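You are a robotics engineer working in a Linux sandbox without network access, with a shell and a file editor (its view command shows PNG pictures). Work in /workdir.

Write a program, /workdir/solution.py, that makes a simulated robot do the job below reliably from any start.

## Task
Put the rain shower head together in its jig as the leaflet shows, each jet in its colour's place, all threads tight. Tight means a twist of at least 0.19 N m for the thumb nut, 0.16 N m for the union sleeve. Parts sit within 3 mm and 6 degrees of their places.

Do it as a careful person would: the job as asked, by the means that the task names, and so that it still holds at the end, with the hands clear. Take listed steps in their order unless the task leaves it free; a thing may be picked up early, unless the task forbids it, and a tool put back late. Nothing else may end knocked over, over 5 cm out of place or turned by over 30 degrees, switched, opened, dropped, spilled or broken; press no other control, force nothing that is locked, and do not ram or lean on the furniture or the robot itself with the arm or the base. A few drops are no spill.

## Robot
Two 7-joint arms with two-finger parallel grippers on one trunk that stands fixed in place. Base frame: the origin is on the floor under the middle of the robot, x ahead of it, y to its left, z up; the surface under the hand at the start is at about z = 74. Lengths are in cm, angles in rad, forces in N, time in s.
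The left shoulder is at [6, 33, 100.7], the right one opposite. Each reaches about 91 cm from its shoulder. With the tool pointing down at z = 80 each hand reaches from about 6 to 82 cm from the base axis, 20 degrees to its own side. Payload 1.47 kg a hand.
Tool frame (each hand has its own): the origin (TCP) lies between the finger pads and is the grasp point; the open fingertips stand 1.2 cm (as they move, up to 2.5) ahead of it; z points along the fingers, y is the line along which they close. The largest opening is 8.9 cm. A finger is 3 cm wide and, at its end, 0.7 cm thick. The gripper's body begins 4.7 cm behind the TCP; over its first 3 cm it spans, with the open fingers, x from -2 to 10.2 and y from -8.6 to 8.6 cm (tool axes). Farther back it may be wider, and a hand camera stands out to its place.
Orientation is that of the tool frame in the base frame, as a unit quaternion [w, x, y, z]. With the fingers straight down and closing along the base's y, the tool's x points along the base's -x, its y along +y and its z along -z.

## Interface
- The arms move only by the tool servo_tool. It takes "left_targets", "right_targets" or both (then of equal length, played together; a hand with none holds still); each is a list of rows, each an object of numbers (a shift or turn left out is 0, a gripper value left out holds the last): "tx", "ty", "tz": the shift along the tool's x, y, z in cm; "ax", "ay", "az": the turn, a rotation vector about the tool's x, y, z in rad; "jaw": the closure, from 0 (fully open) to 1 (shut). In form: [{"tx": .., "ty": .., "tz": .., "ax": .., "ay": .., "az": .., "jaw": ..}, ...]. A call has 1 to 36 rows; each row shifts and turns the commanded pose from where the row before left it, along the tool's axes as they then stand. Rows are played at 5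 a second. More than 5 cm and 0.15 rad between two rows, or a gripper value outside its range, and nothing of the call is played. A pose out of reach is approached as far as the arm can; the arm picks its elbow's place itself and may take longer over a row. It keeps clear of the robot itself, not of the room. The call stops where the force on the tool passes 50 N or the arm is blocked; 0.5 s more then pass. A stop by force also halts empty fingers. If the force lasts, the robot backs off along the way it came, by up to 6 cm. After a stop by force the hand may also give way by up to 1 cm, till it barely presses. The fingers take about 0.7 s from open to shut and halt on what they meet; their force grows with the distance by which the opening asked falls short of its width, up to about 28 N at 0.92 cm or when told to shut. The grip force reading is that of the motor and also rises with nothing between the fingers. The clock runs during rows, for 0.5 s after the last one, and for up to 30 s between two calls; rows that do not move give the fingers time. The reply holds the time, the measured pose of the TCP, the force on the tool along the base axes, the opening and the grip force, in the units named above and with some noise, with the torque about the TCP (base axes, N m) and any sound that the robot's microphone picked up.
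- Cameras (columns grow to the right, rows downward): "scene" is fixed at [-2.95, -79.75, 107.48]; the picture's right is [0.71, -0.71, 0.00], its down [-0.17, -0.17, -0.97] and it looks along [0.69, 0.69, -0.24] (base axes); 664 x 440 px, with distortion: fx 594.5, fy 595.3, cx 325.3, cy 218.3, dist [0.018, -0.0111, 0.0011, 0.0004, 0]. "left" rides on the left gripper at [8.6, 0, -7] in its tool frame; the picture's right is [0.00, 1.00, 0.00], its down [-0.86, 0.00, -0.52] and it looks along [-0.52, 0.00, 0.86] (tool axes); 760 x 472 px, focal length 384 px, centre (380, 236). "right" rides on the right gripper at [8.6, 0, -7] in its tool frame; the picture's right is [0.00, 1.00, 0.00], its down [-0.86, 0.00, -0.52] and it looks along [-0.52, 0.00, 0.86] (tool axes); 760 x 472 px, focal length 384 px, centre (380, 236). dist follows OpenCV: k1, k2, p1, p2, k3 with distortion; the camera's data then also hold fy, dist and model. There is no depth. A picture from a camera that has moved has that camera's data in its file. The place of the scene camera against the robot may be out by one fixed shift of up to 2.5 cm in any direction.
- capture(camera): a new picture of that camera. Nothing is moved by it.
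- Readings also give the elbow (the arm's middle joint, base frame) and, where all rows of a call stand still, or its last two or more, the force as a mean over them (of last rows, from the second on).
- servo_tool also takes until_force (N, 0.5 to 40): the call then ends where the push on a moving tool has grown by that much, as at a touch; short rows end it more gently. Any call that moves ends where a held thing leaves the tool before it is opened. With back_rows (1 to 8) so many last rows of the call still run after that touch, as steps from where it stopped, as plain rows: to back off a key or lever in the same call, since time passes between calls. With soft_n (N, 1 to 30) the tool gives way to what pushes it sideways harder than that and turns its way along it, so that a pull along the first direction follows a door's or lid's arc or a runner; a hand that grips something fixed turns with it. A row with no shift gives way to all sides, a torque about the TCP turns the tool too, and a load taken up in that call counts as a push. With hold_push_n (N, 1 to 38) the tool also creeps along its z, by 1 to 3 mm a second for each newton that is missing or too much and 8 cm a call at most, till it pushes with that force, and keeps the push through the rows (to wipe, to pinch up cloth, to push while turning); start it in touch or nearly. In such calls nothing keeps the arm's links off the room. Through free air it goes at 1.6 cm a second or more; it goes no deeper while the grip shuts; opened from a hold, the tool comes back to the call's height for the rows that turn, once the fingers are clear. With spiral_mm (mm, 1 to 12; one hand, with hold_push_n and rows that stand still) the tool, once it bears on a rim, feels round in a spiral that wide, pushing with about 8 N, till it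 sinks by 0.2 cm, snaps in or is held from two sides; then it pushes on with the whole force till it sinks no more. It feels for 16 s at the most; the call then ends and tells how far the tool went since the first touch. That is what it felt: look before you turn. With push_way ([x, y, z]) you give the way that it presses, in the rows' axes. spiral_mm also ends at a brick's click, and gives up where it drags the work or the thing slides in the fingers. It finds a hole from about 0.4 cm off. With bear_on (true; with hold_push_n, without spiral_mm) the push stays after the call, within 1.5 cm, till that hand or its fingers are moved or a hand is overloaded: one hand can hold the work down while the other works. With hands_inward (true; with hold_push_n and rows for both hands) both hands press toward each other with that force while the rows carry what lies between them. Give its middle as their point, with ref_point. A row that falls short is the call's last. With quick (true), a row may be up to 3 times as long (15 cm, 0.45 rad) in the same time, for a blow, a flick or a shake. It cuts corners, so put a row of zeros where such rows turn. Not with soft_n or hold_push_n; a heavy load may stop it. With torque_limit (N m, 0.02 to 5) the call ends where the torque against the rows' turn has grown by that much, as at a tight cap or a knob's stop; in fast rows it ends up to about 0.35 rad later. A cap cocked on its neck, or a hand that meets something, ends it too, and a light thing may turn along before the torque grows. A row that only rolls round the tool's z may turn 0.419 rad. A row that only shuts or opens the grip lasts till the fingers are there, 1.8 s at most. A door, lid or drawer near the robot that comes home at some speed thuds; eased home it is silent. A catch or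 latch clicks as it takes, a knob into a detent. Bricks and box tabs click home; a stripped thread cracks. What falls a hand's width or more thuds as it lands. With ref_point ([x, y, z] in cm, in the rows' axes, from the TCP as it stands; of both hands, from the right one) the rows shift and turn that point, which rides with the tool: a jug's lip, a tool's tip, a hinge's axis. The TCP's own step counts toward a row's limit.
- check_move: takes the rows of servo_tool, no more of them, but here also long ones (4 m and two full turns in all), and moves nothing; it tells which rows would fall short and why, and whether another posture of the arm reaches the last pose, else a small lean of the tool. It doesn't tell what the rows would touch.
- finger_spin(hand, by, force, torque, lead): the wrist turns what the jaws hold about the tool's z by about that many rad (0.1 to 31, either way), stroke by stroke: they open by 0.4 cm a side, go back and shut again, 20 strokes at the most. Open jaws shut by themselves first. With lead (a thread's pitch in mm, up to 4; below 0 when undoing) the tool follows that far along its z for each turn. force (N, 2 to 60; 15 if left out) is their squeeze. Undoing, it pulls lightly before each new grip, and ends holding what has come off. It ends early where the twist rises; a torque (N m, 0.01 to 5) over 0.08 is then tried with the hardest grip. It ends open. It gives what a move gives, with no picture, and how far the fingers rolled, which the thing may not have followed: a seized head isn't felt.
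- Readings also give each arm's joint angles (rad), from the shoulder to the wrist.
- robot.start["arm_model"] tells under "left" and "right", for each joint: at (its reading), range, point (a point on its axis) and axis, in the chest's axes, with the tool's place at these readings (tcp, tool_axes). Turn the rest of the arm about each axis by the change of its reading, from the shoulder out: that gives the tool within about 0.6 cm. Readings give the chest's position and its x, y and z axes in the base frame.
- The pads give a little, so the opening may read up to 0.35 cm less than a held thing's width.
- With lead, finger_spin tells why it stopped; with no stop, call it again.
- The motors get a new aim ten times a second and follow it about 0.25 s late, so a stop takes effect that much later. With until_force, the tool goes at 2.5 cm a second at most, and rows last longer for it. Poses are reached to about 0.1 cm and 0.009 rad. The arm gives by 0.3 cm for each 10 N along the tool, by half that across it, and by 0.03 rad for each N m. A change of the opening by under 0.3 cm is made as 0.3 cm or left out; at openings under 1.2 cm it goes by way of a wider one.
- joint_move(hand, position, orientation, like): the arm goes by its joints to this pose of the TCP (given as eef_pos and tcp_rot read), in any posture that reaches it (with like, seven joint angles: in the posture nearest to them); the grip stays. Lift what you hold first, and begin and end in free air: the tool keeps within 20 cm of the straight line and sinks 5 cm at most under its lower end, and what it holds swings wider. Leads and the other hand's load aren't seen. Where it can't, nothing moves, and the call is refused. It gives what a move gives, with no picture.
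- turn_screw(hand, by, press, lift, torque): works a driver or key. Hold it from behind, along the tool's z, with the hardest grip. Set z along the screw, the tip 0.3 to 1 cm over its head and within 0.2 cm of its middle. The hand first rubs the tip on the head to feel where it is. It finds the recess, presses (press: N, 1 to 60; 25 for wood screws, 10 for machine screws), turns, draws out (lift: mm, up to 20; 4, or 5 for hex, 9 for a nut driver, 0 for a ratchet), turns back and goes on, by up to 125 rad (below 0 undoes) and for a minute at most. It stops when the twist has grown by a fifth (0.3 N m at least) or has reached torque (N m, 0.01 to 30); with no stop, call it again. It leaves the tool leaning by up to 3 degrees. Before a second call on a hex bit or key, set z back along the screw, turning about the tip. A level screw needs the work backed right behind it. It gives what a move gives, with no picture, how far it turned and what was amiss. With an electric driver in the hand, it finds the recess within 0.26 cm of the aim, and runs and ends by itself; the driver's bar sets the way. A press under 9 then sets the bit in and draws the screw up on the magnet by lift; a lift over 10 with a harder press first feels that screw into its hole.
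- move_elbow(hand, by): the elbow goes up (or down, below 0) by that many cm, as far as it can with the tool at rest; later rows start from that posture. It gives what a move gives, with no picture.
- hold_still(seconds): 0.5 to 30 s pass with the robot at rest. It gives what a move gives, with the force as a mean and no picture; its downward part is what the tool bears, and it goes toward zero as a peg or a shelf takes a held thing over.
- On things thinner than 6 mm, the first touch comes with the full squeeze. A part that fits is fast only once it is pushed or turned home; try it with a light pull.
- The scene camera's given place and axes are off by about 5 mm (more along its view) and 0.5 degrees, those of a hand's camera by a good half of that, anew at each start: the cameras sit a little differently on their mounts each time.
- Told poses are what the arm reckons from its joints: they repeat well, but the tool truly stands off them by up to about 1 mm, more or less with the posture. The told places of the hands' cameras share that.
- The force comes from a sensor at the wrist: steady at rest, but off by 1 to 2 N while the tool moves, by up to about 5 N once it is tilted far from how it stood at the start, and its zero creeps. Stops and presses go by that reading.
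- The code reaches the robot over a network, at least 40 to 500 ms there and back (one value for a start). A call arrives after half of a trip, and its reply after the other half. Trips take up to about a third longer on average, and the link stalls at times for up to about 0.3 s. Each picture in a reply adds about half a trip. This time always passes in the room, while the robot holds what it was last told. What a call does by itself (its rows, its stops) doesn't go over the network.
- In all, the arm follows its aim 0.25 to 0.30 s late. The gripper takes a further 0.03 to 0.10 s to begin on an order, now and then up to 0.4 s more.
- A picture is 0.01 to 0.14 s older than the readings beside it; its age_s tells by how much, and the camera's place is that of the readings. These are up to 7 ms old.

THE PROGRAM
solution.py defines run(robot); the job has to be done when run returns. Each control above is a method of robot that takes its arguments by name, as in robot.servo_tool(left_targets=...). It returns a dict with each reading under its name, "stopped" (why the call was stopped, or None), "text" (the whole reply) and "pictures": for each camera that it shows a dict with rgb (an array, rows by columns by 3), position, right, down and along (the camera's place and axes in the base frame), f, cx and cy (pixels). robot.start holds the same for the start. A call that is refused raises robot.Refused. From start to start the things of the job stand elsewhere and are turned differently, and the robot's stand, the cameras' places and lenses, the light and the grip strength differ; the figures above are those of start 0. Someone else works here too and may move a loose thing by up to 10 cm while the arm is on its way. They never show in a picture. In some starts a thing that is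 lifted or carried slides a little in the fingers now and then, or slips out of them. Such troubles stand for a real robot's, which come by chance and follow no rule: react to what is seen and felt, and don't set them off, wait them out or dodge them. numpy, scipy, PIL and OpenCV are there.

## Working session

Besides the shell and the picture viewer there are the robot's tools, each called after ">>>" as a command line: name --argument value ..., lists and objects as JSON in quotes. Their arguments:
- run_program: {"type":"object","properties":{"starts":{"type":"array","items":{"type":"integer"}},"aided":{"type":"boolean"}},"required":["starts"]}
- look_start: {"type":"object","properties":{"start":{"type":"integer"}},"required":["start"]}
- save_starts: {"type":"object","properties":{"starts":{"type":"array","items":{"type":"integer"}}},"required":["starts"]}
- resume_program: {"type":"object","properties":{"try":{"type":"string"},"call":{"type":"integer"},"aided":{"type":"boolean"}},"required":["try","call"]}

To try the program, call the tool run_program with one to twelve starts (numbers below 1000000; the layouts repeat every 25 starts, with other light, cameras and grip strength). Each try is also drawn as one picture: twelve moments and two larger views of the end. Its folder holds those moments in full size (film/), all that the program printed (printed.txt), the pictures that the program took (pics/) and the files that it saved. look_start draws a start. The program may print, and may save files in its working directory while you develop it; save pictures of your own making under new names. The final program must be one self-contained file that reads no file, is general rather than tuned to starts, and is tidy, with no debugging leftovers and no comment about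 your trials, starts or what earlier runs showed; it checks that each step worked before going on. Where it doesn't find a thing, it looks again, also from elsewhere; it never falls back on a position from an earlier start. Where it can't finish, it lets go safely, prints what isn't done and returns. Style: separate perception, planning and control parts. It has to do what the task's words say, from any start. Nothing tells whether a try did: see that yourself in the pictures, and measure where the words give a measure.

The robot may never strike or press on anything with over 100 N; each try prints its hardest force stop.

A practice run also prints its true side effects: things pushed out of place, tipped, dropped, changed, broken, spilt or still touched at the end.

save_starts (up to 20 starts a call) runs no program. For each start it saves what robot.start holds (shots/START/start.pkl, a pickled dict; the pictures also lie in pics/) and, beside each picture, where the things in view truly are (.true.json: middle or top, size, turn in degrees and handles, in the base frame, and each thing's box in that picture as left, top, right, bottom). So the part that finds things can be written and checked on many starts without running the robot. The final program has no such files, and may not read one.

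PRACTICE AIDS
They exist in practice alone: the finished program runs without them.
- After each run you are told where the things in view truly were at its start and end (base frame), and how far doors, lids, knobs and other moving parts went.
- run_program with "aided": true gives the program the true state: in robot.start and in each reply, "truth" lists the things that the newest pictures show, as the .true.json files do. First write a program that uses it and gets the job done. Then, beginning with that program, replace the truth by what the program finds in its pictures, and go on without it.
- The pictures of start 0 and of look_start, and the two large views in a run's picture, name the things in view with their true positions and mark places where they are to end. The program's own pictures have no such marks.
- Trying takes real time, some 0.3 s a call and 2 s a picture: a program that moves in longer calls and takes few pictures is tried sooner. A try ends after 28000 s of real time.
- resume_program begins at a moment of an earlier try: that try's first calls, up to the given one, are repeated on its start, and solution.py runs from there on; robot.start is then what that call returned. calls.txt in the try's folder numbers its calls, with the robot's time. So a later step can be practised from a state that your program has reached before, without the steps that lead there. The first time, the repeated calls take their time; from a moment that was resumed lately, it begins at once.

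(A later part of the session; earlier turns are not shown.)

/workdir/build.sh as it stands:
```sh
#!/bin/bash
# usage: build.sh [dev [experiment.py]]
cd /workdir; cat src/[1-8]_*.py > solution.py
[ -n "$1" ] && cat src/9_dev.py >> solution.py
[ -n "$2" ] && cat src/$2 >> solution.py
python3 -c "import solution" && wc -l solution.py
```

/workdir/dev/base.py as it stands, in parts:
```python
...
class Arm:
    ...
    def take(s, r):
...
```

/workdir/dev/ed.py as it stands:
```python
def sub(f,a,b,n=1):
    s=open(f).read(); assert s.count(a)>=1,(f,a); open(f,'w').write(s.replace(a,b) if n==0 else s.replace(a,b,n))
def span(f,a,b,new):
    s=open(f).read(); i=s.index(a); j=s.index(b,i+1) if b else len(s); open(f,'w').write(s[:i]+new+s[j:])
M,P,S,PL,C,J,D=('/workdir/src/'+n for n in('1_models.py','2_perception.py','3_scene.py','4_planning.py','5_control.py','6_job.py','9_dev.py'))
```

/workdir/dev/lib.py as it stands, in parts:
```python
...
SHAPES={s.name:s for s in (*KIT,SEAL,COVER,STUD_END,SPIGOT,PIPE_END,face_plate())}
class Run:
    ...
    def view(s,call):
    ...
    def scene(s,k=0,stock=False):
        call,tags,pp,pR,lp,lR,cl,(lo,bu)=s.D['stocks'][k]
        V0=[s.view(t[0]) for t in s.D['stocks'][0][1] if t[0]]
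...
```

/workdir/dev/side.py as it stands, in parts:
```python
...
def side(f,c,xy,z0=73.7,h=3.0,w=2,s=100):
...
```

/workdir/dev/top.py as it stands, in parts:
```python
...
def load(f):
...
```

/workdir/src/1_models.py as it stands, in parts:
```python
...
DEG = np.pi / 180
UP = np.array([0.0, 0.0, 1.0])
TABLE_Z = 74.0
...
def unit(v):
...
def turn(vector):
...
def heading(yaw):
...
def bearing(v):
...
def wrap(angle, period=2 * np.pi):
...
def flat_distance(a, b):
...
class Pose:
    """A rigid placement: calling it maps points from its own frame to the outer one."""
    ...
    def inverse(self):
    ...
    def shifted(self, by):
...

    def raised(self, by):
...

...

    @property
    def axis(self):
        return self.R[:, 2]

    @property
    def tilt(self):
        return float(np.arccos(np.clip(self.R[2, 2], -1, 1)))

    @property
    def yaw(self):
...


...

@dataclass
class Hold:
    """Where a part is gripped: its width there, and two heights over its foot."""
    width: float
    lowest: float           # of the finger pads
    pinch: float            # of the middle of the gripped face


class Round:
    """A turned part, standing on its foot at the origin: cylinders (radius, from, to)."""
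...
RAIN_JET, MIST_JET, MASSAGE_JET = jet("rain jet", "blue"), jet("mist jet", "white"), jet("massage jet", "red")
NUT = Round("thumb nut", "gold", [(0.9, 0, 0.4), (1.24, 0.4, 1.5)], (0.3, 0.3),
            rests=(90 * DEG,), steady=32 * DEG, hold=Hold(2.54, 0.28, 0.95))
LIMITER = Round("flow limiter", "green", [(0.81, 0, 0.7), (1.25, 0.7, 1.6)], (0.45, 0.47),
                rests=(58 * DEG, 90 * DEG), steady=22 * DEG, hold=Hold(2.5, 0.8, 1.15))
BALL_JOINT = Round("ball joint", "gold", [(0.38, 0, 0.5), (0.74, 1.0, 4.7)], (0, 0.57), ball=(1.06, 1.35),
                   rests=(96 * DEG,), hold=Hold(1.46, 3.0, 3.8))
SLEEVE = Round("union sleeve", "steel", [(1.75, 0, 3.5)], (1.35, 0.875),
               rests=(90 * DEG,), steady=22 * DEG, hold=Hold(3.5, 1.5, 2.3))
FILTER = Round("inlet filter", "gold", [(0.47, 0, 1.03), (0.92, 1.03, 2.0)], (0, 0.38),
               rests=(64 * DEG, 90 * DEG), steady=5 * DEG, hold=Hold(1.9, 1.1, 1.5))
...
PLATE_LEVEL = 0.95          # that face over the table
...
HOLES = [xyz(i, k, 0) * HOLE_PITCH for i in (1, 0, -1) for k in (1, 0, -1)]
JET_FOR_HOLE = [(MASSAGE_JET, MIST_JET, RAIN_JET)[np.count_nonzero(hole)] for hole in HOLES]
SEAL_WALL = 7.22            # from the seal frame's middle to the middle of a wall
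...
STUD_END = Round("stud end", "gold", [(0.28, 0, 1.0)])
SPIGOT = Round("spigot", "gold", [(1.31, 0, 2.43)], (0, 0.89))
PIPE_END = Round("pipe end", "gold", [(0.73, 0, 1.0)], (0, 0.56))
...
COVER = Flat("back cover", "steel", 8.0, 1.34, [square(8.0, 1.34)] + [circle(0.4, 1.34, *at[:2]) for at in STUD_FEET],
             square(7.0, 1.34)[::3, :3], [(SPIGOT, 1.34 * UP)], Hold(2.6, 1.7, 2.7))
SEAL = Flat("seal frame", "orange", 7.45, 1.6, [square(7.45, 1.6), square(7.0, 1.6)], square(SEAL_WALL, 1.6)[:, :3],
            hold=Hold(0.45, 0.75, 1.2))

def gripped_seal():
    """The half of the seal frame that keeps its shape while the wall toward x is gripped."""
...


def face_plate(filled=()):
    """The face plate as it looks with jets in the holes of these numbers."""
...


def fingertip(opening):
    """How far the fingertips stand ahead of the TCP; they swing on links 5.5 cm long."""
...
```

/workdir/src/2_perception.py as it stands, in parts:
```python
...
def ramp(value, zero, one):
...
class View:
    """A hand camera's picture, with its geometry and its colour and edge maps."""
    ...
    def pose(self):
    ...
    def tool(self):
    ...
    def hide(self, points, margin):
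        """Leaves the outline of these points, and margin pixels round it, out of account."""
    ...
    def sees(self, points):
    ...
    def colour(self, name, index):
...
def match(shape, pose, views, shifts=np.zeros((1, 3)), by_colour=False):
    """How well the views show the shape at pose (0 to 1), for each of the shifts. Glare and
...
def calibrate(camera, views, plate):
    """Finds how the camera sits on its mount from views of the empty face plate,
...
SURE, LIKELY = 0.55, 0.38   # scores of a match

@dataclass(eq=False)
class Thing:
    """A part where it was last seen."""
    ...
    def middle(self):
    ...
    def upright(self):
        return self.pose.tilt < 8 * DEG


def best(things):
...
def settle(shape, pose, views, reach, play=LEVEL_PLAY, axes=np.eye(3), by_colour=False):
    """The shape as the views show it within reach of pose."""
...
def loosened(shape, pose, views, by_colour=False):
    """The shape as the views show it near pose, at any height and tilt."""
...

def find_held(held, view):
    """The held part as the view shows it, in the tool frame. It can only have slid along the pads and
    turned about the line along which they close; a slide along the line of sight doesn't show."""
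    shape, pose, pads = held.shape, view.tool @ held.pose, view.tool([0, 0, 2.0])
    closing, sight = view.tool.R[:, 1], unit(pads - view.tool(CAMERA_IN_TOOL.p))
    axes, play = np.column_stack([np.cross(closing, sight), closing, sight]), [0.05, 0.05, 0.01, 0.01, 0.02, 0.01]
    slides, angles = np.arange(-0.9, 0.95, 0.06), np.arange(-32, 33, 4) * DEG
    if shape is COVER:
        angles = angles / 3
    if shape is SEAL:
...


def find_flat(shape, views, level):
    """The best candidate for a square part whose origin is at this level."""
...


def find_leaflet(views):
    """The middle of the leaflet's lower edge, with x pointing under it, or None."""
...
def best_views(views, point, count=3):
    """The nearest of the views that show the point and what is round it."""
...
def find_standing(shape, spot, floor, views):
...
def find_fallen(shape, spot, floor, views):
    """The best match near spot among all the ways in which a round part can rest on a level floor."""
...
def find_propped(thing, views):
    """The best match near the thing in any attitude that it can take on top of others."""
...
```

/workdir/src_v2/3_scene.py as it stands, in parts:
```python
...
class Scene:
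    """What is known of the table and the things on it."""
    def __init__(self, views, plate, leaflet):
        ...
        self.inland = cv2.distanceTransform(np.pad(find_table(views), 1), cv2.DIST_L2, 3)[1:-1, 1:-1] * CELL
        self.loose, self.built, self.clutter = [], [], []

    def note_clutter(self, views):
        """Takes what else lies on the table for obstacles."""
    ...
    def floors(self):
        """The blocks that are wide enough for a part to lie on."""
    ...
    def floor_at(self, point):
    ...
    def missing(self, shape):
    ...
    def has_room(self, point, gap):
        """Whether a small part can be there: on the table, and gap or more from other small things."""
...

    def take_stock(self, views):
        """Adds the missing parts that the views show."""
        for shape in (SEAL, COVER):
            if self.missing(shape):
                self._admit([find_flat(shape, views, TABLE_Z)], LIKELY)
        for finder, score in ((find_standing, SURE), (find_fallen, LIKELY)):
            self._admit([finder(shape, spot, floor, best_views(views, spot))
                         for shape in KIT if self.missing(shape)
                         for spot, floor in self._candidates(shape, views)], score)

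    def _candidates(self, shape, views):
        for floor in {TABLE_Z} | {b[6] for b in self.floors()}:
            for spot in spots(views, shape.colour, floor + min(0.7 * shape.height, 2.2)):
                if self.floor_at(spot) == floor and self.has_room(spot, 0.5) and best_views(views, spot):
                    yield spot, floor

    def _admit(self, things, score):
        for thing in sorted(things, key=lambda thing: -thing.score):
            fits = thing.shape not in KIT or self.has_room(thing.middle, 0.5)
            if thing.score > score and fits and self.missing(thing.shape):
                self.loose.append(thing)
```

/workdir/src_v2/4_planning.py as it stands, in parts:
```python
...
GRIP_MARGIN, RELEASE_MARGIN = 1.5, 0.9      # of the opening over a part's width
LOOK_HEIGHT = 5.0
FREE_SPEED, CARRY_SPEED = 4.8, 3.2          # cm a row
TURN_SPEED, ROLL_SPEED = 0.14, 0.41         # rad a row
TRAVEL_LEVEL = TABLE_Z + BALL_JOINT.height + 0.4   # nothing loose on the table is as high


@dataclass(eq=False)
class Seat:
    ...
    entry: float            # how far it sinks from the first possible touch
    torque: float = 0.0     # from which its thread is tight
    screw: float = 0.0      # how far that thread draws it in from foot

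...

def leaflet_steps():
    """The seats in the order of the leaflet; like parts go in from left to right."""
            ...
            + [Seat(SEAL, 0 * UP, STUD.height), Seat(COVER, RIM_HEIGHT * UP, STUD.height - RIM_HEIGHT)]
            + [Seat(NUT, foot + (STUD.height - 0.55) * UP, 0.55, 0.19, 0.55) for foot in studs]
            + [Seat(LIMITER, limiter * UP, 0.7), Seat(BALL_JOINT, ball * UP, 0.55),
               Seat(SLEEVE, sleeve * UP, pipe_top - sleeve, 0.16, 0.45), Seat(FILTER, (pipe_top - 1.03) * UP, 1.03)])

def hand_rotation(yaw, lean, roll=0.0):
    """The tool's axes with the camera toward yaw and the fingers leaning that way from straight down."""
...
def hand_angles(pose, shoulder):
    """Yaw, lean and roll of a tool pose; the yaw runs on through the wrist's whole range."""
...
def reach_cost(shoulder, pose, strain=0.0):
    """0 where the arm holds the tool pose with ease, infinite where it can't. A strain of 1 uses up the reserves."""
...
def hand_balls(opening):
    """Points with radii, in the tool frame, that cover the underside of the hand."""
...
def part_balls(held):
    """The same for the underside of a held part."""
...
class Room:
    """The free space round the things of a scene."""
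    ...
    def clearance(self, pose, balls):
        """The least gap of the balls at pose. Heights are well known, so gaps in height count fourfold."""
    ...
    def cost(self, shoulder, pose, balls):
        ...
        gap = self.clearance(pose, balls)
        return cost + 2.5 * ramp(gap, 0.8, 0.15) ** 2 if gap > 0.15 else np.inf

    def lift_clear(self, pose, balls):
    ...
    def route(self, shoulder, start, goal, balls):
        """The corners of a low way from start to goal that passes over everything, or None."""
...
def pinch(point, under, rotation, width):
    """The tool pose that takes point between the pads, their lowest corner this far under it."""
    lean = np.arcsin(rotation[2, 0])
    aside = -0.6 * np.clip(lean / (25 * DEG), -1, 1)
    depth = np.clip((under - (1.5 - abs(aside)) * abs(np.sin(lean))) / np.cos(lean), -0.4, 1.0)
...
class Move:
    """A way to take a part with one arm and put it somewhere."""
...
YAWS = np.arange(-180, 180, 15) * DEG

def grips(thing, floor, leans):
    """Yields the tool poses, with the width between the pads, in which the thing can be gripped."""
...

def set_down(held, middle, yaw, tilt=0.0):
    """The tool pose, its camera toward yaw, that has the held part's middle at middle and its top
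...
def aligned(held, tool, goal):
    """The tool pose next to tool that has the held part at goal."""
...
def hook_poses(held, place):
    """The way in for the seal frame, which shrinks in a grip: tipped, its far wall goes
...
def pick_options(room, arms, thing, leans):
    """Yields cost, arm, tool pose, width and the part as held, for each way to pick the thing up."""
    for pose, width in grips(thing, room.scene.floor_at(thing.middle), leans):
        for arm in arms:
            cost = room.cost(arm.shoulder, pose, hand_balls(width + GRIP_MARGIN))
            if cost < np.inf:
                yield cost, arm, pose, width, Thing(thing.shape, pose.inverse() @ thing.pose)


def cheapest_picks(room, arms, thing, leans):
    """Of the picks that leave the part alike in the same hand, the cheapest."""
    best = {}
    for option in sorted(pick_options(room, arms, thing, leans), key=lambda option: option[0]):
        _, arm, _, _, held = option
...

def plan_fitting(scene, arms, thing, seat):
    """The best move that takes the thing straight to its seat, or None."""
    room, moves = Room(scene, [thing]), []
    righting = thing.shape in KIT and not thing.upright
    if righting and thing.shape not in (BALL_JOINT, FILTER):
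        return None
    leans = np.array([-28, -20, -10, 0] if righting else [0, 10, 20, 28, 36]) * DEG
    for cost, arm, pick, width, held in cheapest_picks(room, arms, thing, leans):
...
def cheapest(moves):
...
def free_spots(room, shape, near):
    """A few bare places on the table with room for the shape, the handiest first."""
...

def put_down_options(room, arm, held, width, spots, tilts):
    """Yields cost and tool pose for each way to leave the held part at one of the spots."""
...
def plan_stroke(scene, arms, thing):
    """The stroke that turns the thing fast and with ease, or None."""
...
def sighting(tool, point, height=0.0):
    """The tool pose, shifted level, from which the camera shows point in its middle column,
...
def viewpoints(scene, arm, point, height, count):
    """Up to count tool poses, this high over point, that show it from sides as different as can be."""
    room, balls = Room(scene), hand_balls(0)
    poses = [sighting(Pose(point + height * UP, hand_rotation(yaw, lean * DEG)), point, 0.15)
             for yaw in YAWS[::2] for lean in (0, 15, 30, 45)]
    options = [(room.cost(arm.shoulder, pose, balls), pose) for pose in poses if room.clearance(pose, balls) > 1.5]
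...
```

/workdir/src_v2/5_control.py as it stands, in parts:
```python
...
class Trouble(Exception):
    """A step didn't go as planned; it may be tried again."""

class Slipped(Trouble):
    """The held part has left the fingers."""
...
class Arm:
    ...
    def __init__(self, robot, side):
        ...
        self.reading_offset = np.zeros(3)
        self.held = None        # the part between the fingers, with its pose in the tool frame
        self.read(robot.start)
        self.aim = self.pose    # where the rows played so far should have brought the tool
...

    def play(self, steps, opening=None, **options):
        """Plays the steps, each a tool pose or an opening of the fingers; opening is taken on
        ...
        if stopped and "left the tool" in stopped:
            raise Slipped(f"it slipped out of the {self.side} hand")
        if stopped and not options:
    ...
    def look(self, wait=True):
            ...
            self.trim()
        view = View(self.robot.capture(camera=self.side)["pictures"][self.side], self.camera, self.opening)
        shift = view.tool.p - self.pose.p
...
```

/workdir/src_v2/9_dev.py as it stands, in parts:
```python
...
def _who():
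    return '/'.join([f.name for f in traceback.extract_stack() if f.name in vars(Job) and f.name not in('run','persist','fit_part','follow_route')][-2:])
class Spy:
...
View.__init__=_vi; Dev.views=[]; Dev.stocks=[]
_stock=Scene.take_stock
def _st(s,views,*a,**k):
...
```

View /tmp/c.png

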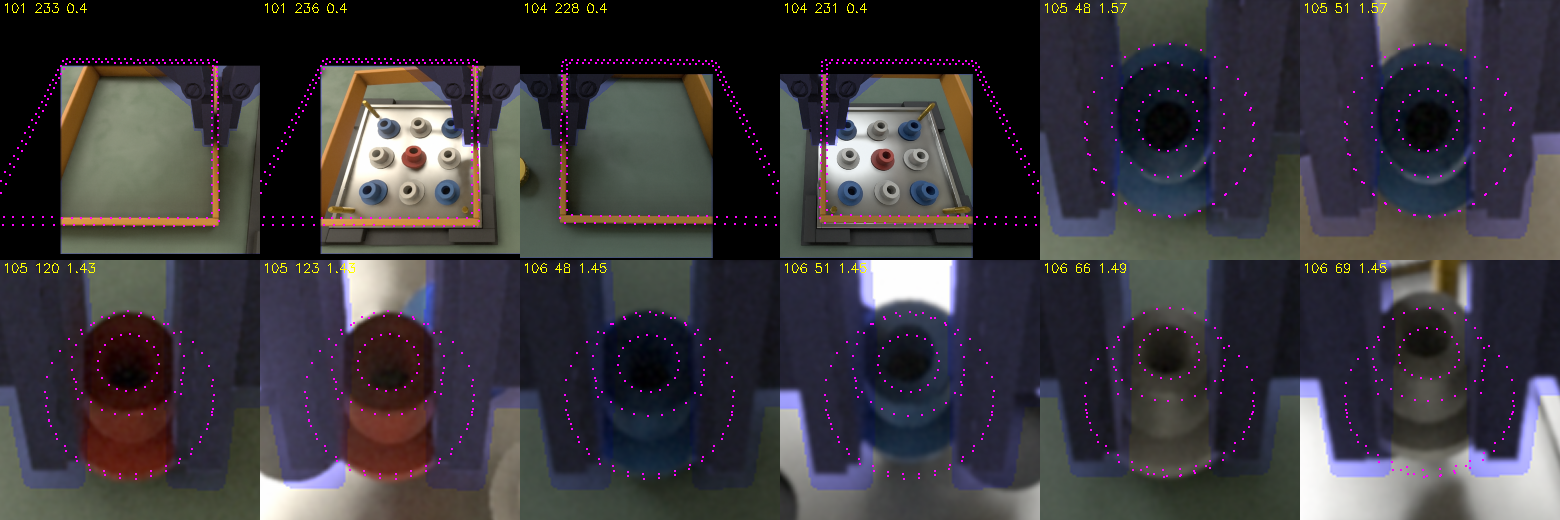

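```bash
cd /workdir && cat > /tmp/e2.py <<'E'
exec(open('/workdir/dev/ed.py').read())
span(M,"def gripped_seal","def face_plate","")
span(P,"def find_held","def find_flat",'''def find_held(held, view):
    """The held part, in the tool frame, slid along the pads to where the view shows it."""
    slides = np.arange(-0.9, 0.91, 0.03)
    shifts = np.outer(slides, unit(np.cross([0, 1, 0], held.pose.axis if held.shape is SEAL else UP)))
    scores = match(held.shape, view.tool @ held.pose, [view], shifts @ view.tool.R.T) * (1 - 0.3 * abs(slides))
    return Thing(held.shape, held.pose.shifted(shifts[scores.argmax()]), float(scores.max()))


''')
E
python3 /tmp/e2.py; cat > /tmp/a3.py <<'E'
exec(open('/workdir/dev/lib.py').read())
from collections import defaultdict
S=defaultdict(list); runs={}
for d,c0,c1,name,p,R,dd,tl in pickle.load(open('/tmp/held.pkl','rb')):
    r=runs.setdefault(d,None) or Run(d); runs={d:r}
    s=SHAPES[name]; v0=r.view(c0)
    th=settle(s,v0.tool@Pose(p,R),[v0],0.05,[0.15, 0.1, 0.02, 0.01, 0.02, 0.05],turn(v0.tool.yaw*UP))
    held=Thing(s,v0.tool.inverse()@th.pose); v=r.view(c1); g=find_held(held,v0); f=find_held(held,v)
    row=[np.linalg.norm(g.middle-held.middle),np.linalg.norm(f.middle-held.middle),g.score,f.score/th.score]
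    if row[1]>0.1 or row[3]<0.78 or s is SEAL: print(d[-8:],c0,name,np.array(row),dd[::2])
    else: S[name].append(row)
for k,v in S.items(): print(k,len(v),np.min(v,0),np.max(v,0))
E
python3 /tmp/a3.py
```

```text
start100 256 seal frame [0.   0.   0.82 0.84] [0.02 0.02]
start102 246 seal frame [0.   0.   0.9  0.91] [0.01 0.07]
7_start0 219 seal frame [0.   0.   0.77 0.83] [0.07 0.05]
7_start0 260 back cover [0.03 0.21 0.29 0.45] [-0.07 -0.03]
7_start0 290 thumb nut [0.   0.   0.74 0.72] [nan nan]
start101 233 seal frame [0.   0.03 0.86 0.73] [-0.12  0.77]
start103 225 seal frame [0.   0.   0.76 0.91] [-0.08  0.01]
start104 228 seal frame [0.   0.   0.77 0.94] [0.05 0.09]
start105 222 seal frame [0.   0.   0.82 0.86] [-0.05 -0.02]
start105 273 thumb nut [0.   0.   0.83 0.59] [-0.11 -0.  ]
start106 48 rain jet [0.   0.21 0.49 0.96] [-0.46  0.2 ]
start106 66 mist jet [0.   0.42 0.38 0.97] [-0.17 -0.1 ]
start106 216 seal frame [0.   0.   0.84 0.83] [0.1  0.21]
start107 231 seal frame [0.   0.   0.8  0.87] [-0.06  0.03]
start108 85 rain jet [0.03 0.18 0.52 1.07] [-0.02 -0.16]
rain jet 40 [0.   0.   0.43 0.85] [0.03 0.06 0.69 1.29]
mist jet 41 [0.   0.   0.32 0.81] [0.03 0.03 0.62 1.47]
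massage jet 11 [0.   0.   0.42 0.85] [0.03 0.06 0.67 1.21]
back cover 11 [0.  0.  0.8 0.9] [0.03 0.03 0.91 0.96]
thumb nut 27 [0.   0.   0.55 0.79] [0.06 0.09 0.92 1.27]
flow limiter 5 [0.  0.  0.6 0.9] [0.03 0.06 0.77 1.38]
ball joint 5 [0.   0.   0.6  0.99] [0.06 0.06 0.88 1.18]
union sleeve 5 [0.   0.   0.69 0.94] [0.03 0.03 0.75 1.24]
inlet filter 5 [0.   0.   0.67 0.99] [0.03 0.03 0.81 1.11]
```

```bash
cd /workdir && cat > /tmp/e3.py <<'E'
exec(open('/workdir/dev/ed.py').read())
# ---------- perception
sub(P,'''def find_held(''','''def find_seated(shape, goal, views):
    """The part, if the views plainly show it at or next to goal; else None."""
    seen = settle(shape, goal, views, 0.4)
    if shape not in KIT:
        seen = loosened(shape, seen.pose, views)
        return seen if seen.score > 0.7 else None
    return seen if seen.score > 0.6 and flat_distance(seen.pose.p, goal.p) < 0.28 else None


def find_held(''')
# ---------- scene
sub(S,'''        self.loose, self.built, self.clutter = [], [], []
''','''        self.loose, self.built, self.clutter = [], [], []
        self.variety = 0.0      # how much chance goes into the choice of a move, so that a failed one isn't repeated
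''')
span(S,"    def take_stock",None,'''    def take_stock(self, views):
        """Adds the parts that the views plainly show standing."""
        things = [find_flat(shape, views, TABLE_Z) for shape in (SEAL, COVER)]
        things += [find_standing(shape, spot, floor, best_views(views, spot))
                   for shape in KIT for spot, floor in self._candidates(shape, views)]
        for thing in sorted(things, key=lambda thing: -thing.score):
            plain = thing.score > SURE and (thing.shape not in KIT or self.has_room(thing.middle, 0.5))
            if plain and self.missing(thing.shape):
                self.loose.append(thing)

    def leads(self, shape, views):
        """Where the views seem to show a missing part, the likeliest first."""
        if shape is SEAL:
            things = [find_flat(shape, views, TABLE_Z + rise) for rise in (0, 1, 2)]
        elif shape is COVER:
            spigots = [find_standing(SPIGOT, spot, floor + shape.height + rise, best_views(views, spot))
                       for spot, floor in self._candidates(SPIGOT, views) for rise in (0, 1, 2, 3)]
            things = [Thing(shape, spigot.pose.raised(-shape.height), spigot.score / 2) for spigot in spigots]
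            things.append(find_flat(shape, views, TABLE_Z))
        else:
            places = itertools.chain(self._candidates(shape, views), self._odd_places(views))
            things = [find_fallen(shape, spot, floor, best_views(views, spot)) for spot, floor in places]
        leads = []
        for thing in sorted(things, key=lambda thing: -thing.score):
            apart = all(flat_distance(thing.middle, lead.middle) > 2 for lead in leads)
            if thing.score > (0.15 if shape in KIT else 0.05) and apart and self._is_new(thing):
                leads.append(thing)
        return leads

    def identify(self, guess, views):
        """The part near guess as close views show it, or None."""
        shape, floor = guess.shape, self.floor_at(guess.middle)
        found = [loosened(shape, settle(shape, guess.pose, views, 0.8).pose, views, True)]
        if shape in KIT:
            found.append(find_fallen(shape, guess.middle, floor, views))
            found[-1].score += 0.06
        if best(found).score < 0.7:
            found.append(find_propped(guess, views))
        found = [thing for thing in found if thing.score > LIKELY and self._is_new(thing)]
        return best(found) if found else None

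    def _is_new(self, thing):
        return all(np.linalg.norm(thing.middle - other.middle) > 1.3 for other in self.loose + self.built
                   if (thing.shape in KIT and other.shape in KIT))

    def _candidates(self, shape, views):
        for floor in {TABLE_Z} | {b[6] for b in self.floors()}:
            for spot in spots(views, shape.colour, floor + min(0.7 * shape.height, 2.2)):
                if self.floor_at(spot) == floor and self.has_room(spot, 0.3) and best_views(views, spot):
                    yield spot, floor

    def _odd_places(self, views):
        """On the steel of the shower head, where pale parts don't stand out by their colour."""
        floor = self.floor_at(self.plate.p)
        for spot in spots(views, [Thing(face_plate(), self.plate), *self.built], floor + 1.2, View.oddness):
            if abs(self.plate.inverse()(spot)[:2]).max() < 7 and self.has_room(spot, 0) and best_views(views, spot):
                yield spot, floor
''')
# ---------- planning
span(PL,"    torque: float = 0.0     # from which","def leaflet_steps",'''    thread: Thread = None
    part: Thing = None      # that has been fitted
    tight: bool = False
    attempts: int = 0

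    @property
    def done(self):
        return self.part is not None and (self.tight or self.thread is None)

    def pose(self, scene):
        return scene.plate @ Pose(self.foot)

    def holds(self, scene, thing, slack=1.0):
        """Whether the thing is of the right kind and sits in this seat."""
        off = self.pose(scene).inverse() @ thing.pose
        tilt, rise = (15 * DEG, 0.35) if self.thread else (5 * DEG, 0.25) if self.shape in KIT else (1 * DEG, 0.17)
        return (thing.shape is self.shape and np.hypot(*off.p[:2]) < 0.7 and off.tilt < slack * tilt
                and -1 < off.p[2] < slack * rise)


''')
sub(PL,'''@dataclass(eq=False)
class Seat:''','''@dataclass
class Thread:
    torque: float           # from which it is tight
    length: float           # how far it draws its part in
    lead: float             # the same for one turn


@dataclass(eq=False)
class Seat:''')
sub(PL,"0.55, 0.19, 0.55)","0.55, Thread(0.19, 0.55, 0.08))")
sub(PL,'''pipe_top - sleeve, 0.16, 0.45), Seat(FILTER''','''pipe_top - sleeve, Thread(0.16, 0.45, 0.15)),
               Seat(FILTER''')
sub(PL,'''        return cost + 2.5 * ramp(gap, 0.8, 0.15) ** 2 if gap > 0.15 else np.inf''',
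'''        return cost + 2.5 * ramp(gap, 0.8, 0.15) ** 2 + self.scene.variety * CHANCE.random() if gap > 0.15 else np.inf''')
sub(PL,"# nothing loose on the table is as high\n","# nothing loose on the table is as high\nCHANCE = np.random.default_rng(0)\n")
span(PL,"    aside = -0.6","@dataclass\nclass Move",'''    sin, cos = abs(np.sin(lean)) + 1e-9, np.cos(lean)
    inset = np.clip((under - 0.15 * cos) / sin, 0.25, 1.5 - 0.6 * ramp(abs(lean), 0, 25 * DEG))
    depth = min((under - inset * sin) / cos, 1.0)
    return Pose(point - rotation @ [np.sign(lean) * (inset - 1.5), 0, fingertip(width) - depth], rotation)


''')
span(PL,"def grips(thing","def set_down",'''def pinch_points(thing, floor):
    """Yields the points at which a round part can be pinched, how far under each the pads reach, and the width there."""
    shape, pose, hold = thing.shape, thing.pose, thing.shape.hold
    if pose.tilt < 35 * DEG:
        yield pose(hold.pinch * UP), hold.pinch - hold.lowest, hold.width
        return
    for radius, z0, z1 in shape.sections:
        point = pose(UP * (hold.pinch if z0 < hold.pinch < z1 else (z0 + z1) / 2))
        wider = [pose(z * UP)[2] + np.sqrt(r ** 2 - radius ** 2) * np.sin(pose.tilt)
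                 for r, *ends in shape.sections if r > radius for z in ends]
        free = point[2] - max([floor, *wider]) - 0.17
        if free > 0.12:
            yield from ((point, under, 2 * radius) for under in set(np.clip([0.35, 1.1], 0, max(free, 0.2))))


def grips(thing, floor, leans):
    """Yields the tool poses in which the thing can be gripped, each with the width between the pads and a cost."""
    shape, pose, hold = thing.shape, thing.pose, thing.shape.hold
    if shape in KIT:
        yaws = YAWS + (0 if thing.upright else bearing(pose.axis))
        for (point, under, width), yaw, lean in itertools.product(pinch_points(thing, floor), yaws, leans):
            skew = abs(pose.axis @ heading(yaw + 90 * DEG))
            if skew < 0.55:
                yield pinch(point, under, hand_rotation(yaw, lean), width), width, 8 * skew + 1.1 - under
        return
    places = [(0 * UP, yaw) for yaw in YAWS]
    if shape is SEAL:
        places = [(SEAL_WALL * heading(wall), wall + side) for wall in YAWS[::6] for side in (-90 * DEG, 90 * DEG)]
    for (point, yaw), lean in itertools.product(places, leans):
        tool = pinch(point + hold.pinch * UP, hold.pinch - hold.lowest, hand_rotation(yaw, lean), hold.width)
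        yield pose @ tool, hold.width, 0


def as_held(thing, tool):
    """The thing in the frame of a tool that grips it: the pads turn its axis into their plane."""
    pose = tool.inverse() @ thing.pose
    squaring = unit(np.cross([0, 1, 0], pose.axis)) * np.arcsin(pose.axis[1])
    return Thing(thing.shape, pose.turned(squaring, [0, 0, 2.0]))


''')
sub(PL,'''    for pose, width in grips(thing, room.scene.floor_at(thing.middle), leans):
        for arm in arms:
            cost = room.cost(arm.shoulder, pose, hand_balls(width + GRIP_MARGIN))
            if cost < np.inf:
                yield cost, arm, pose, width, Thing(thing.shape, pose.inverse() @ thing.pose)
''','''    for (pose, width, cost), arm in itertools.product(grips(thing, room.scene.floor_at(thing.middle), leans), arms):
        cost += room.cost(arm.shoulder, pose, hand_balls(width + GRIP_MARGIN))
        if cost < np.inf:
            yield cost, arm, pose, width, as_held(thing, pose)
''')
span(PL,"    best = {}\n","def plan_fitting",'''    picks = {}
    for option in sorted(pick_options(room, arms, thing, leans), key=lambda option: option[0]):
        _, arm, _, _, held = option
        attitude = held.pose.axis if thing.shape in KIT else held.pose.R.ravel()
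        picks.setdefault((arm, *np.round(attitude * 20 + 0.25)), option)
    return list(picks.values())


''')
sub(PL,'''    righting = thing.shape in KIT and not thing.upright
    if righting and thing.shape not in (BALL_JOINT, FILTER):
        return None
''','''    righting = thing.shape in (BALL_JOINT, FILTER) and thing.pose.tilt > 35 * DEG
    if not (righting or thing.upright):
        return None
''')
sub(P,"        return self.pose.tilt < 8 * DEG","        return self.pose.tilt < (5 if self.shape in KIT else 2.5) * DEG")
span(PL,"def put_down_options","@dataclass\nclass Stroke",'''def release_cost(shape, tilt):
    """How unwelcome it is to let a part go on the table at this tilt: least where it falls on its foot."""
    if shape not in KIT or tilt <= shape.steady:
        return 4 * tilt
    rest = min((*shape.rests, np.pi), key=lambda rest: abs(rest - tilt))
    return 3 + 3 * rest + 8 * abs(tilt - rest)


def plan_release(room, picks, spots):
    """The best move that begins with one of the picks and leaves the part at one of the spots, or None."""
    options = [(pick[0] + release_cost(pick[4].shape, abs(tilt)) + 0.4 * rank, pick, spot, tilt)
               for pick in picks for rank, spot in enumerate(spots)
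               for tilt in (np.arange(-180, 180, 4) * DEG if pick[4].shape in KIT else [0.0])
               if set_down(pick[4], spot, 0, tilt).tilt > 120 * DEG]
    moves = [Move(np.inf, *[None] * 4)]
    for cost, (_, arm, pick, width, held), spot, tilt in sorted(options, key=lambda option: option[0]):
        if cost > min(move.cost for move in moves):
            break
        depth = held.shape.depth(abs(tilt)) if held.shape in KIT else held.shape.middle[2]
        for yaw in YAWS[::2]:
            place = set_down(held, spot + depth * UP, yaw, tilt)
            toward_robot = max(0, -np.sin(tilt) * np.cos(yaw))
            more = room.cost(arm.shoulder, place, hand_balls(width + GRIP_MARGIN)) + toward_robot
            moves.append(Move(cost + more, arm, pick, place, width))
        moves = [min(moves, key=lambda move: move.cost)]
    return cheapest(moves)


def plan_put_down(scene, arm):
    """The best move that leaves the held part on the table, or None."""
    room = Room(scene)
    spots = free_spots(room, arm.held.shape, np.array([52, arm.pose.p[1] + 15 * arm.sign]))
    return plan_release(room, [(0, arm, arm.pose, arm.opening, arm.held)], spots)


def plan_regrip(scene, arms, thing, seat):
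    """The best move that leaves the thing on the table in a handier place or attitude, or None."""
    room = Room(scene, [thing])
    spots = free_spots(room, thing.shape, np.array([52, 0.5 * seat.pose(scene).p[1] + 0.6 * thing.middle[1]]))
    picks = cheapest_picks(room, arms, thing, np.array([-28, -15, 0, 15, 30, 42, 54]) * DEG)
    return plan_release(room, [(cost + np.pi - pose.tilt, arm, pose, *rest) for cost, arm, pose, *rest in picks], spots)


def plan_nudge(scene, arms, thing, seat):
    """The best push with shut fingers, or None: one that makes the seal frame drop off
    the rim into its seat, or one that brings a small part to where there is more room."""
    room, others = Room(scene), Room(scene, [thing])
    if thing.shape in KIT:
        ways, half = heading(YAWS[::2]), max(thing.shape.radius, thing.shape.height / 2)
    else:
        downhill = bearing(thing.pose.axis)
        ways, half = [heading(downhill - wrap(downhill - seat.pose(scene).yaw, 90 * DEG))], thing.shape.half
    moves = []
    for way, arm, yaw, lean, rise in itertools.product(ways, arms, YAWS[::6], (0, 15 * DEG, 30 * DEG), (0.2, 0.8)):
        start = pinch(thing.middle - (half + 2.2) * way + rise * UP, 0.3, hand_rotation(bearing(way) + yaw, lean), 0)
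        end = start.shifted(3.5 * way)
        gain = min(others.clearance(Pose(thing.middle + 2 * way), np.zeros((1, 4))), 3)
        cost = room.cost(arm.shoulder, start, hand_balls(0)) + reach_cost(arm.shoulder, end) + lean + rise - gain
        moves.append(Move(cost, arm, start, end, 0))
    return cheapest(moves)


''')
sub(PL,'''point, 0.15)
             for yaw in YAWS[::2] for lean in (0, 15, 30, 45)]''','''point, 0.15)
             for yaw in YAWS[::2] for lean in (-18, 0, 15, 30, 45)]''')
# ---------- control
span(C,"class Slipped","def jaw","")
sub(C,'''            raise Slipped(f"it slipped''','''            self.held = None
            raise Trouble(f"it slipped''')
sub(C,'''    def play(self, steps''','''    @property
    def yaw(self):
        return hand_angles(self.pose, self.shoulder)[0]

    @property
    def resting(self):
        return flat_distance(self.pose.p, self.rest.p) < 3 and self.pose.p[2] > self.rest.p[2] - 1

    def play(self, steps''')
E
python3 /tmp/e3.py && cat > src/6_job.py <<'E'


# =============================================================================
# The job
# =============================================================================

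ATTEMPTS = 16               # for each seat; every new grip counts
MOST_TURNING = 60           # rad; no thread is longer
SURVEY_HEIGHT = TABLE_Z + 27
SURVEYS = [[(47, 17), (70, 17), (72, 44), (49, 44)],        # x, and y to each arm's own side
           [(42, 33), (60, 52), (78, 30), (58, 30), (52, 4)]]


class Job:
    def __init__(self, robot):
        self.robot = robot
        self.arms = [Arm(robot, "right"), Arm(robot, "left")]
        self.seats = leaflet_steps()
        self.scene = None
        self.last_place = None      # of the part that was handled last

    @property
    def to_do(self):
        return [seat for seat in self.seats if not seat.done]

    def run(self):
        self.get_bearings()
        while self.to_do:
            seat = self.to_do[0]
            if seat.attempts == ATTEMPTS:
                raise Trouble(f"gave up on the {seat.shape.name}")
            seat.attempts += 1
            self.scene.variety = 0.5 * max(0, seat.attempts - 4)
            try:
                if not seat.part:
                    self.bring(seat)
                if seat.part and seat.thread:
                    self.tighten(seat)
            except (Trouble, self.robot.Refused) as trouble:
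                print(f"{seat.shape.name}: {trouble}")
                self.let_go()
            if seat.done:
                print(f"{seat.shape.name}: fitted")

    def bring(self, seat):
        """Makes one move with a part for the seat: straight into it, or else to where it is easier to take."""
        if self.scene.missing(seat.shape):
            self.search(seat)
        if self.accept(seat):
            return
        thing, move, planner = self.choose(seat)
        if planner is plan_nudge:
            self.nudge(thing, move)
        elif planner is plan_regrip:
            self.pick(thing, move)
            self.put_down(move)
        else:
            if seat.attempts > 1 or seat.shape not in KIT:
                self.inspect(move.arm, seat)
            self.pick(thing, move)
            goal = self.lay_seal(move, seat) if seat.shape is SEAL else self.insert(move, seat)
            move.arm.open(move.width + RELEASE_MARGIN)
            move.arm.go(move.arm.pose.raised(4 if seat.shape in KIT else 9), speed=1.5)
            self.confirm(seat.shape, goal, [move.arm.look()])
        self.accept(seat)

    def choose(self, seat):
        """A loose part for the seat, a move for it, and the planner that made the move."""
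        scene = self.scene
        things = sorted((thing for thing in scene.loose if thing.shape is seat.shape),
                        key=lambda thing: (scene.floor_at(thing.middle) == TABLE_Z, thing.upright, -thing.middle[1]))
        for thing in things:
            planners = [plan_fitting, plan_regrip, plan_nudge]
            if seat.shape is SEAL and seat.holds(scene, thing, slack=5) and seat.attempts % 5:
                planners.insert(0, plan_nudge)
            for planner in planners:
                move = planner(scene, self.arms, thing, seat)
                if move:
                    return thing, move, planner
        scene.loose = [thing for thing in scene.loose if thing not in things]
        raise Trouble("there is no way to grip it" if things else "it is nowhere in sight")

    def accept(self, seat):
        """Counts a loose part that sits in the seat as fitted. Tells whether the seat is filled."""
        for thing in self.scene.loose:
            if seat.holds(self.scene, thing):
                self.scene.loose.remove(thing)
                self.scene.built.append(thing)
                seat.part = thing
                break
        return seat.part is not None

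    def vacate(self, seat):
        self.scene.built.remove(seat.part)
        seat.part = None

    # ---- getting about ----

    def travel(self, arm, goal, opening=None):
        """Brings the arm to goal over whatever stands between, with the other arm out of the way."""
        for other in self.arms:
            if other is not arm and not other.resting:
                self.retire(other)
        if not arm.held and abs(arm.joints[:5:2]).max() > 2.1:
            self.retire(arm)
        self.follow_route(arm, goal, opening)

    def retire(self, arm):
        self.follow_route(arm, arm.rest)
        arm.unwind()

    def follow_route(self, arm, goal, opening=None):
        way = [goal]
        if self.scene:
            balls = [hand_balls(arm.opening), part_balls(arm.held) if arm.held else hand_balls(opening or 0)]
            way = Room(self.scene).route(arm.shoulder, arm.pose, goal, np.vstack(balls))
        if way is None:
            raise Trouble(f"the {arm.side} arm has no clear way")
        arm.go(*way, speed=CARRY_SPEED if arm.held else FREE_SPEED, opening=opening)

    def let_go(self):
        """Empties the hands, onto the table if there is a way, and brings them to rest."""
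        for arm in self.arms:
            for _ in range(3):
                move = plan_put_down(self.scene, arm) if arm.held else None
                if move:
                    self.scene.variety += 1.5
                    with suppress(Trouble, self.robot.Refused):
                        self.put_down(move)
        for arm in self.arms:
            if arm.held or not arm.resting:
                self.last_place = arm.pose.p
                with suppress(Trouble, self.robot.Refused):
                    arm.open(arm.opening + RELEASE_MARGIN)
                    arm.go(arm.pose.raised(LOOK_HEIGHT))
                with suppress(Trouble, self.robot.Refused):
                    self.follow_route(arm, arm.rest)
                with suppress(self.robot.Refused):
                    arm.unwind()

    # ---- looking ----

    def survey(self, places):
        views = []
        for arm in self.arms:
            for x, y in places:
                self.travel(arm, Pose([x, y * arm.sign, SURVEY_HEIGHT], hand_rotation(0, 30 * DEG)), 0)
                views.append(arm.look(wait=False))
        return views

    def look_round(self, point, height, count, arms=None):
        """Views of the point from up to count sides, by the nearest of the arms that gets there."""
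        views = []
        for arm in sorted(arms or self.arms, key=lambda arm: flat_distance(arm.shoulder, point)):
            for pose in viewpoints(self.scene, arm, point, height, count - len(views)):
                with suppress(Trouble):
                    self.travel(arm, pose, 0)
                    views.append(arm.look())
            if len(views) == count:
                break
        return views

    def get_bearings(self):
        """Finds the jig, the leaflet and the parts, and calibrates the cameras on the face plate."""
        views = [View(self.robot.start["pictures"][arm.side], arm.camera, arm.opening) for arm in self.arms]
        for arm in self.arms:
            camera_inward = Pose([56, 40 * arm.sign, TABLE_Z + 20], hand_rotation(-90 * DEG * arm.sign, 0))
            arm.go(camera_inward, arm.rest, opening=0)
        for places in SURVEYS:
            views += self.survey(places)
            plate, leaflet = find_flat(face_plate(), views, TABLE_Z + PLATE_LEVEL), find_leaflet(views)
            if plate.score > 0.2 and leaflet:
                break
        else:
            raise Trouble("the jig and its leaflet are not in sight")
        plate = plate.pose.raised(TABLE_Z + PLATE_LEVEL - plate.pose.p[2])
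        self.scene, self.last_place = Scene(views, plate, leaflet), plate.p
        for arm in self.arms[::-1]:
            close = self.look_round(plate.p, 12, 3, [arm])
            far = [view for view in views if view.camera is arm.camera and view.sees(plate(HOLES)).all()]
            own = calibrate(arm.camera, close + far, plate) if close else plate
            if match(face_plate(), own, close)[0] < LIKELY:
                raise Trouble(f"the {arm.side} camera doesn't make out the face plate")
            arm.camera.offset = plate.p - own.p
            self.scene.plate = Pose(plate.p, own.R)
        self.scene.take_stock(views)
        for shape in (SEAL, COVER, *KIT):
            self.follow_up(shape, views)
        self.scene.note_clutter(views)

    def search(self, seat):
        """Looks for a missing part: round the place where it was, in its seat, then all over the table."""
        shape, near = seat.shape, np.array([*self.last_place[:2], TABLE_Z])
        self.follow_up(shape, self.look_round(near, 16, 3))
        if self.scene.missing(shape):
            self.examine(Thing(shape, seat.pose(self.scene)))
        for places in SURVEYS:
            if self.scene.missing(shape):
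                self.follow_up(shape, self.survey(places))

    def follow_up(self, shape, views):
        """Takes a closer look where the views seem to show a missing part."""
        if self.scene.missing(shape):
            for lead in self.scene.leads(shape, views)[:self.scene.missing(shape) + 2]:
                if self.scene.missing(shape):
                    self.examine(lead)

    def examine(self, guess):
        """Looks from several sides whether and how a part lies near guess, and lists it as loose."""
        self.scene.loose.append(guess)
        try:
            views = self.look_round(guess.middle, 7 if guess.shape in KIT else 11, 3)
        finally:
            self.scene.loose.remove(guess)
        thing = self.scene.identify(guess, views) if views else None
        if thing:
            self.scene.loose.append(thing)

    def confirm(self, shape, goal, views):
        """Lists the part that should be at goal, after a closer look if the views leave a doubt."""
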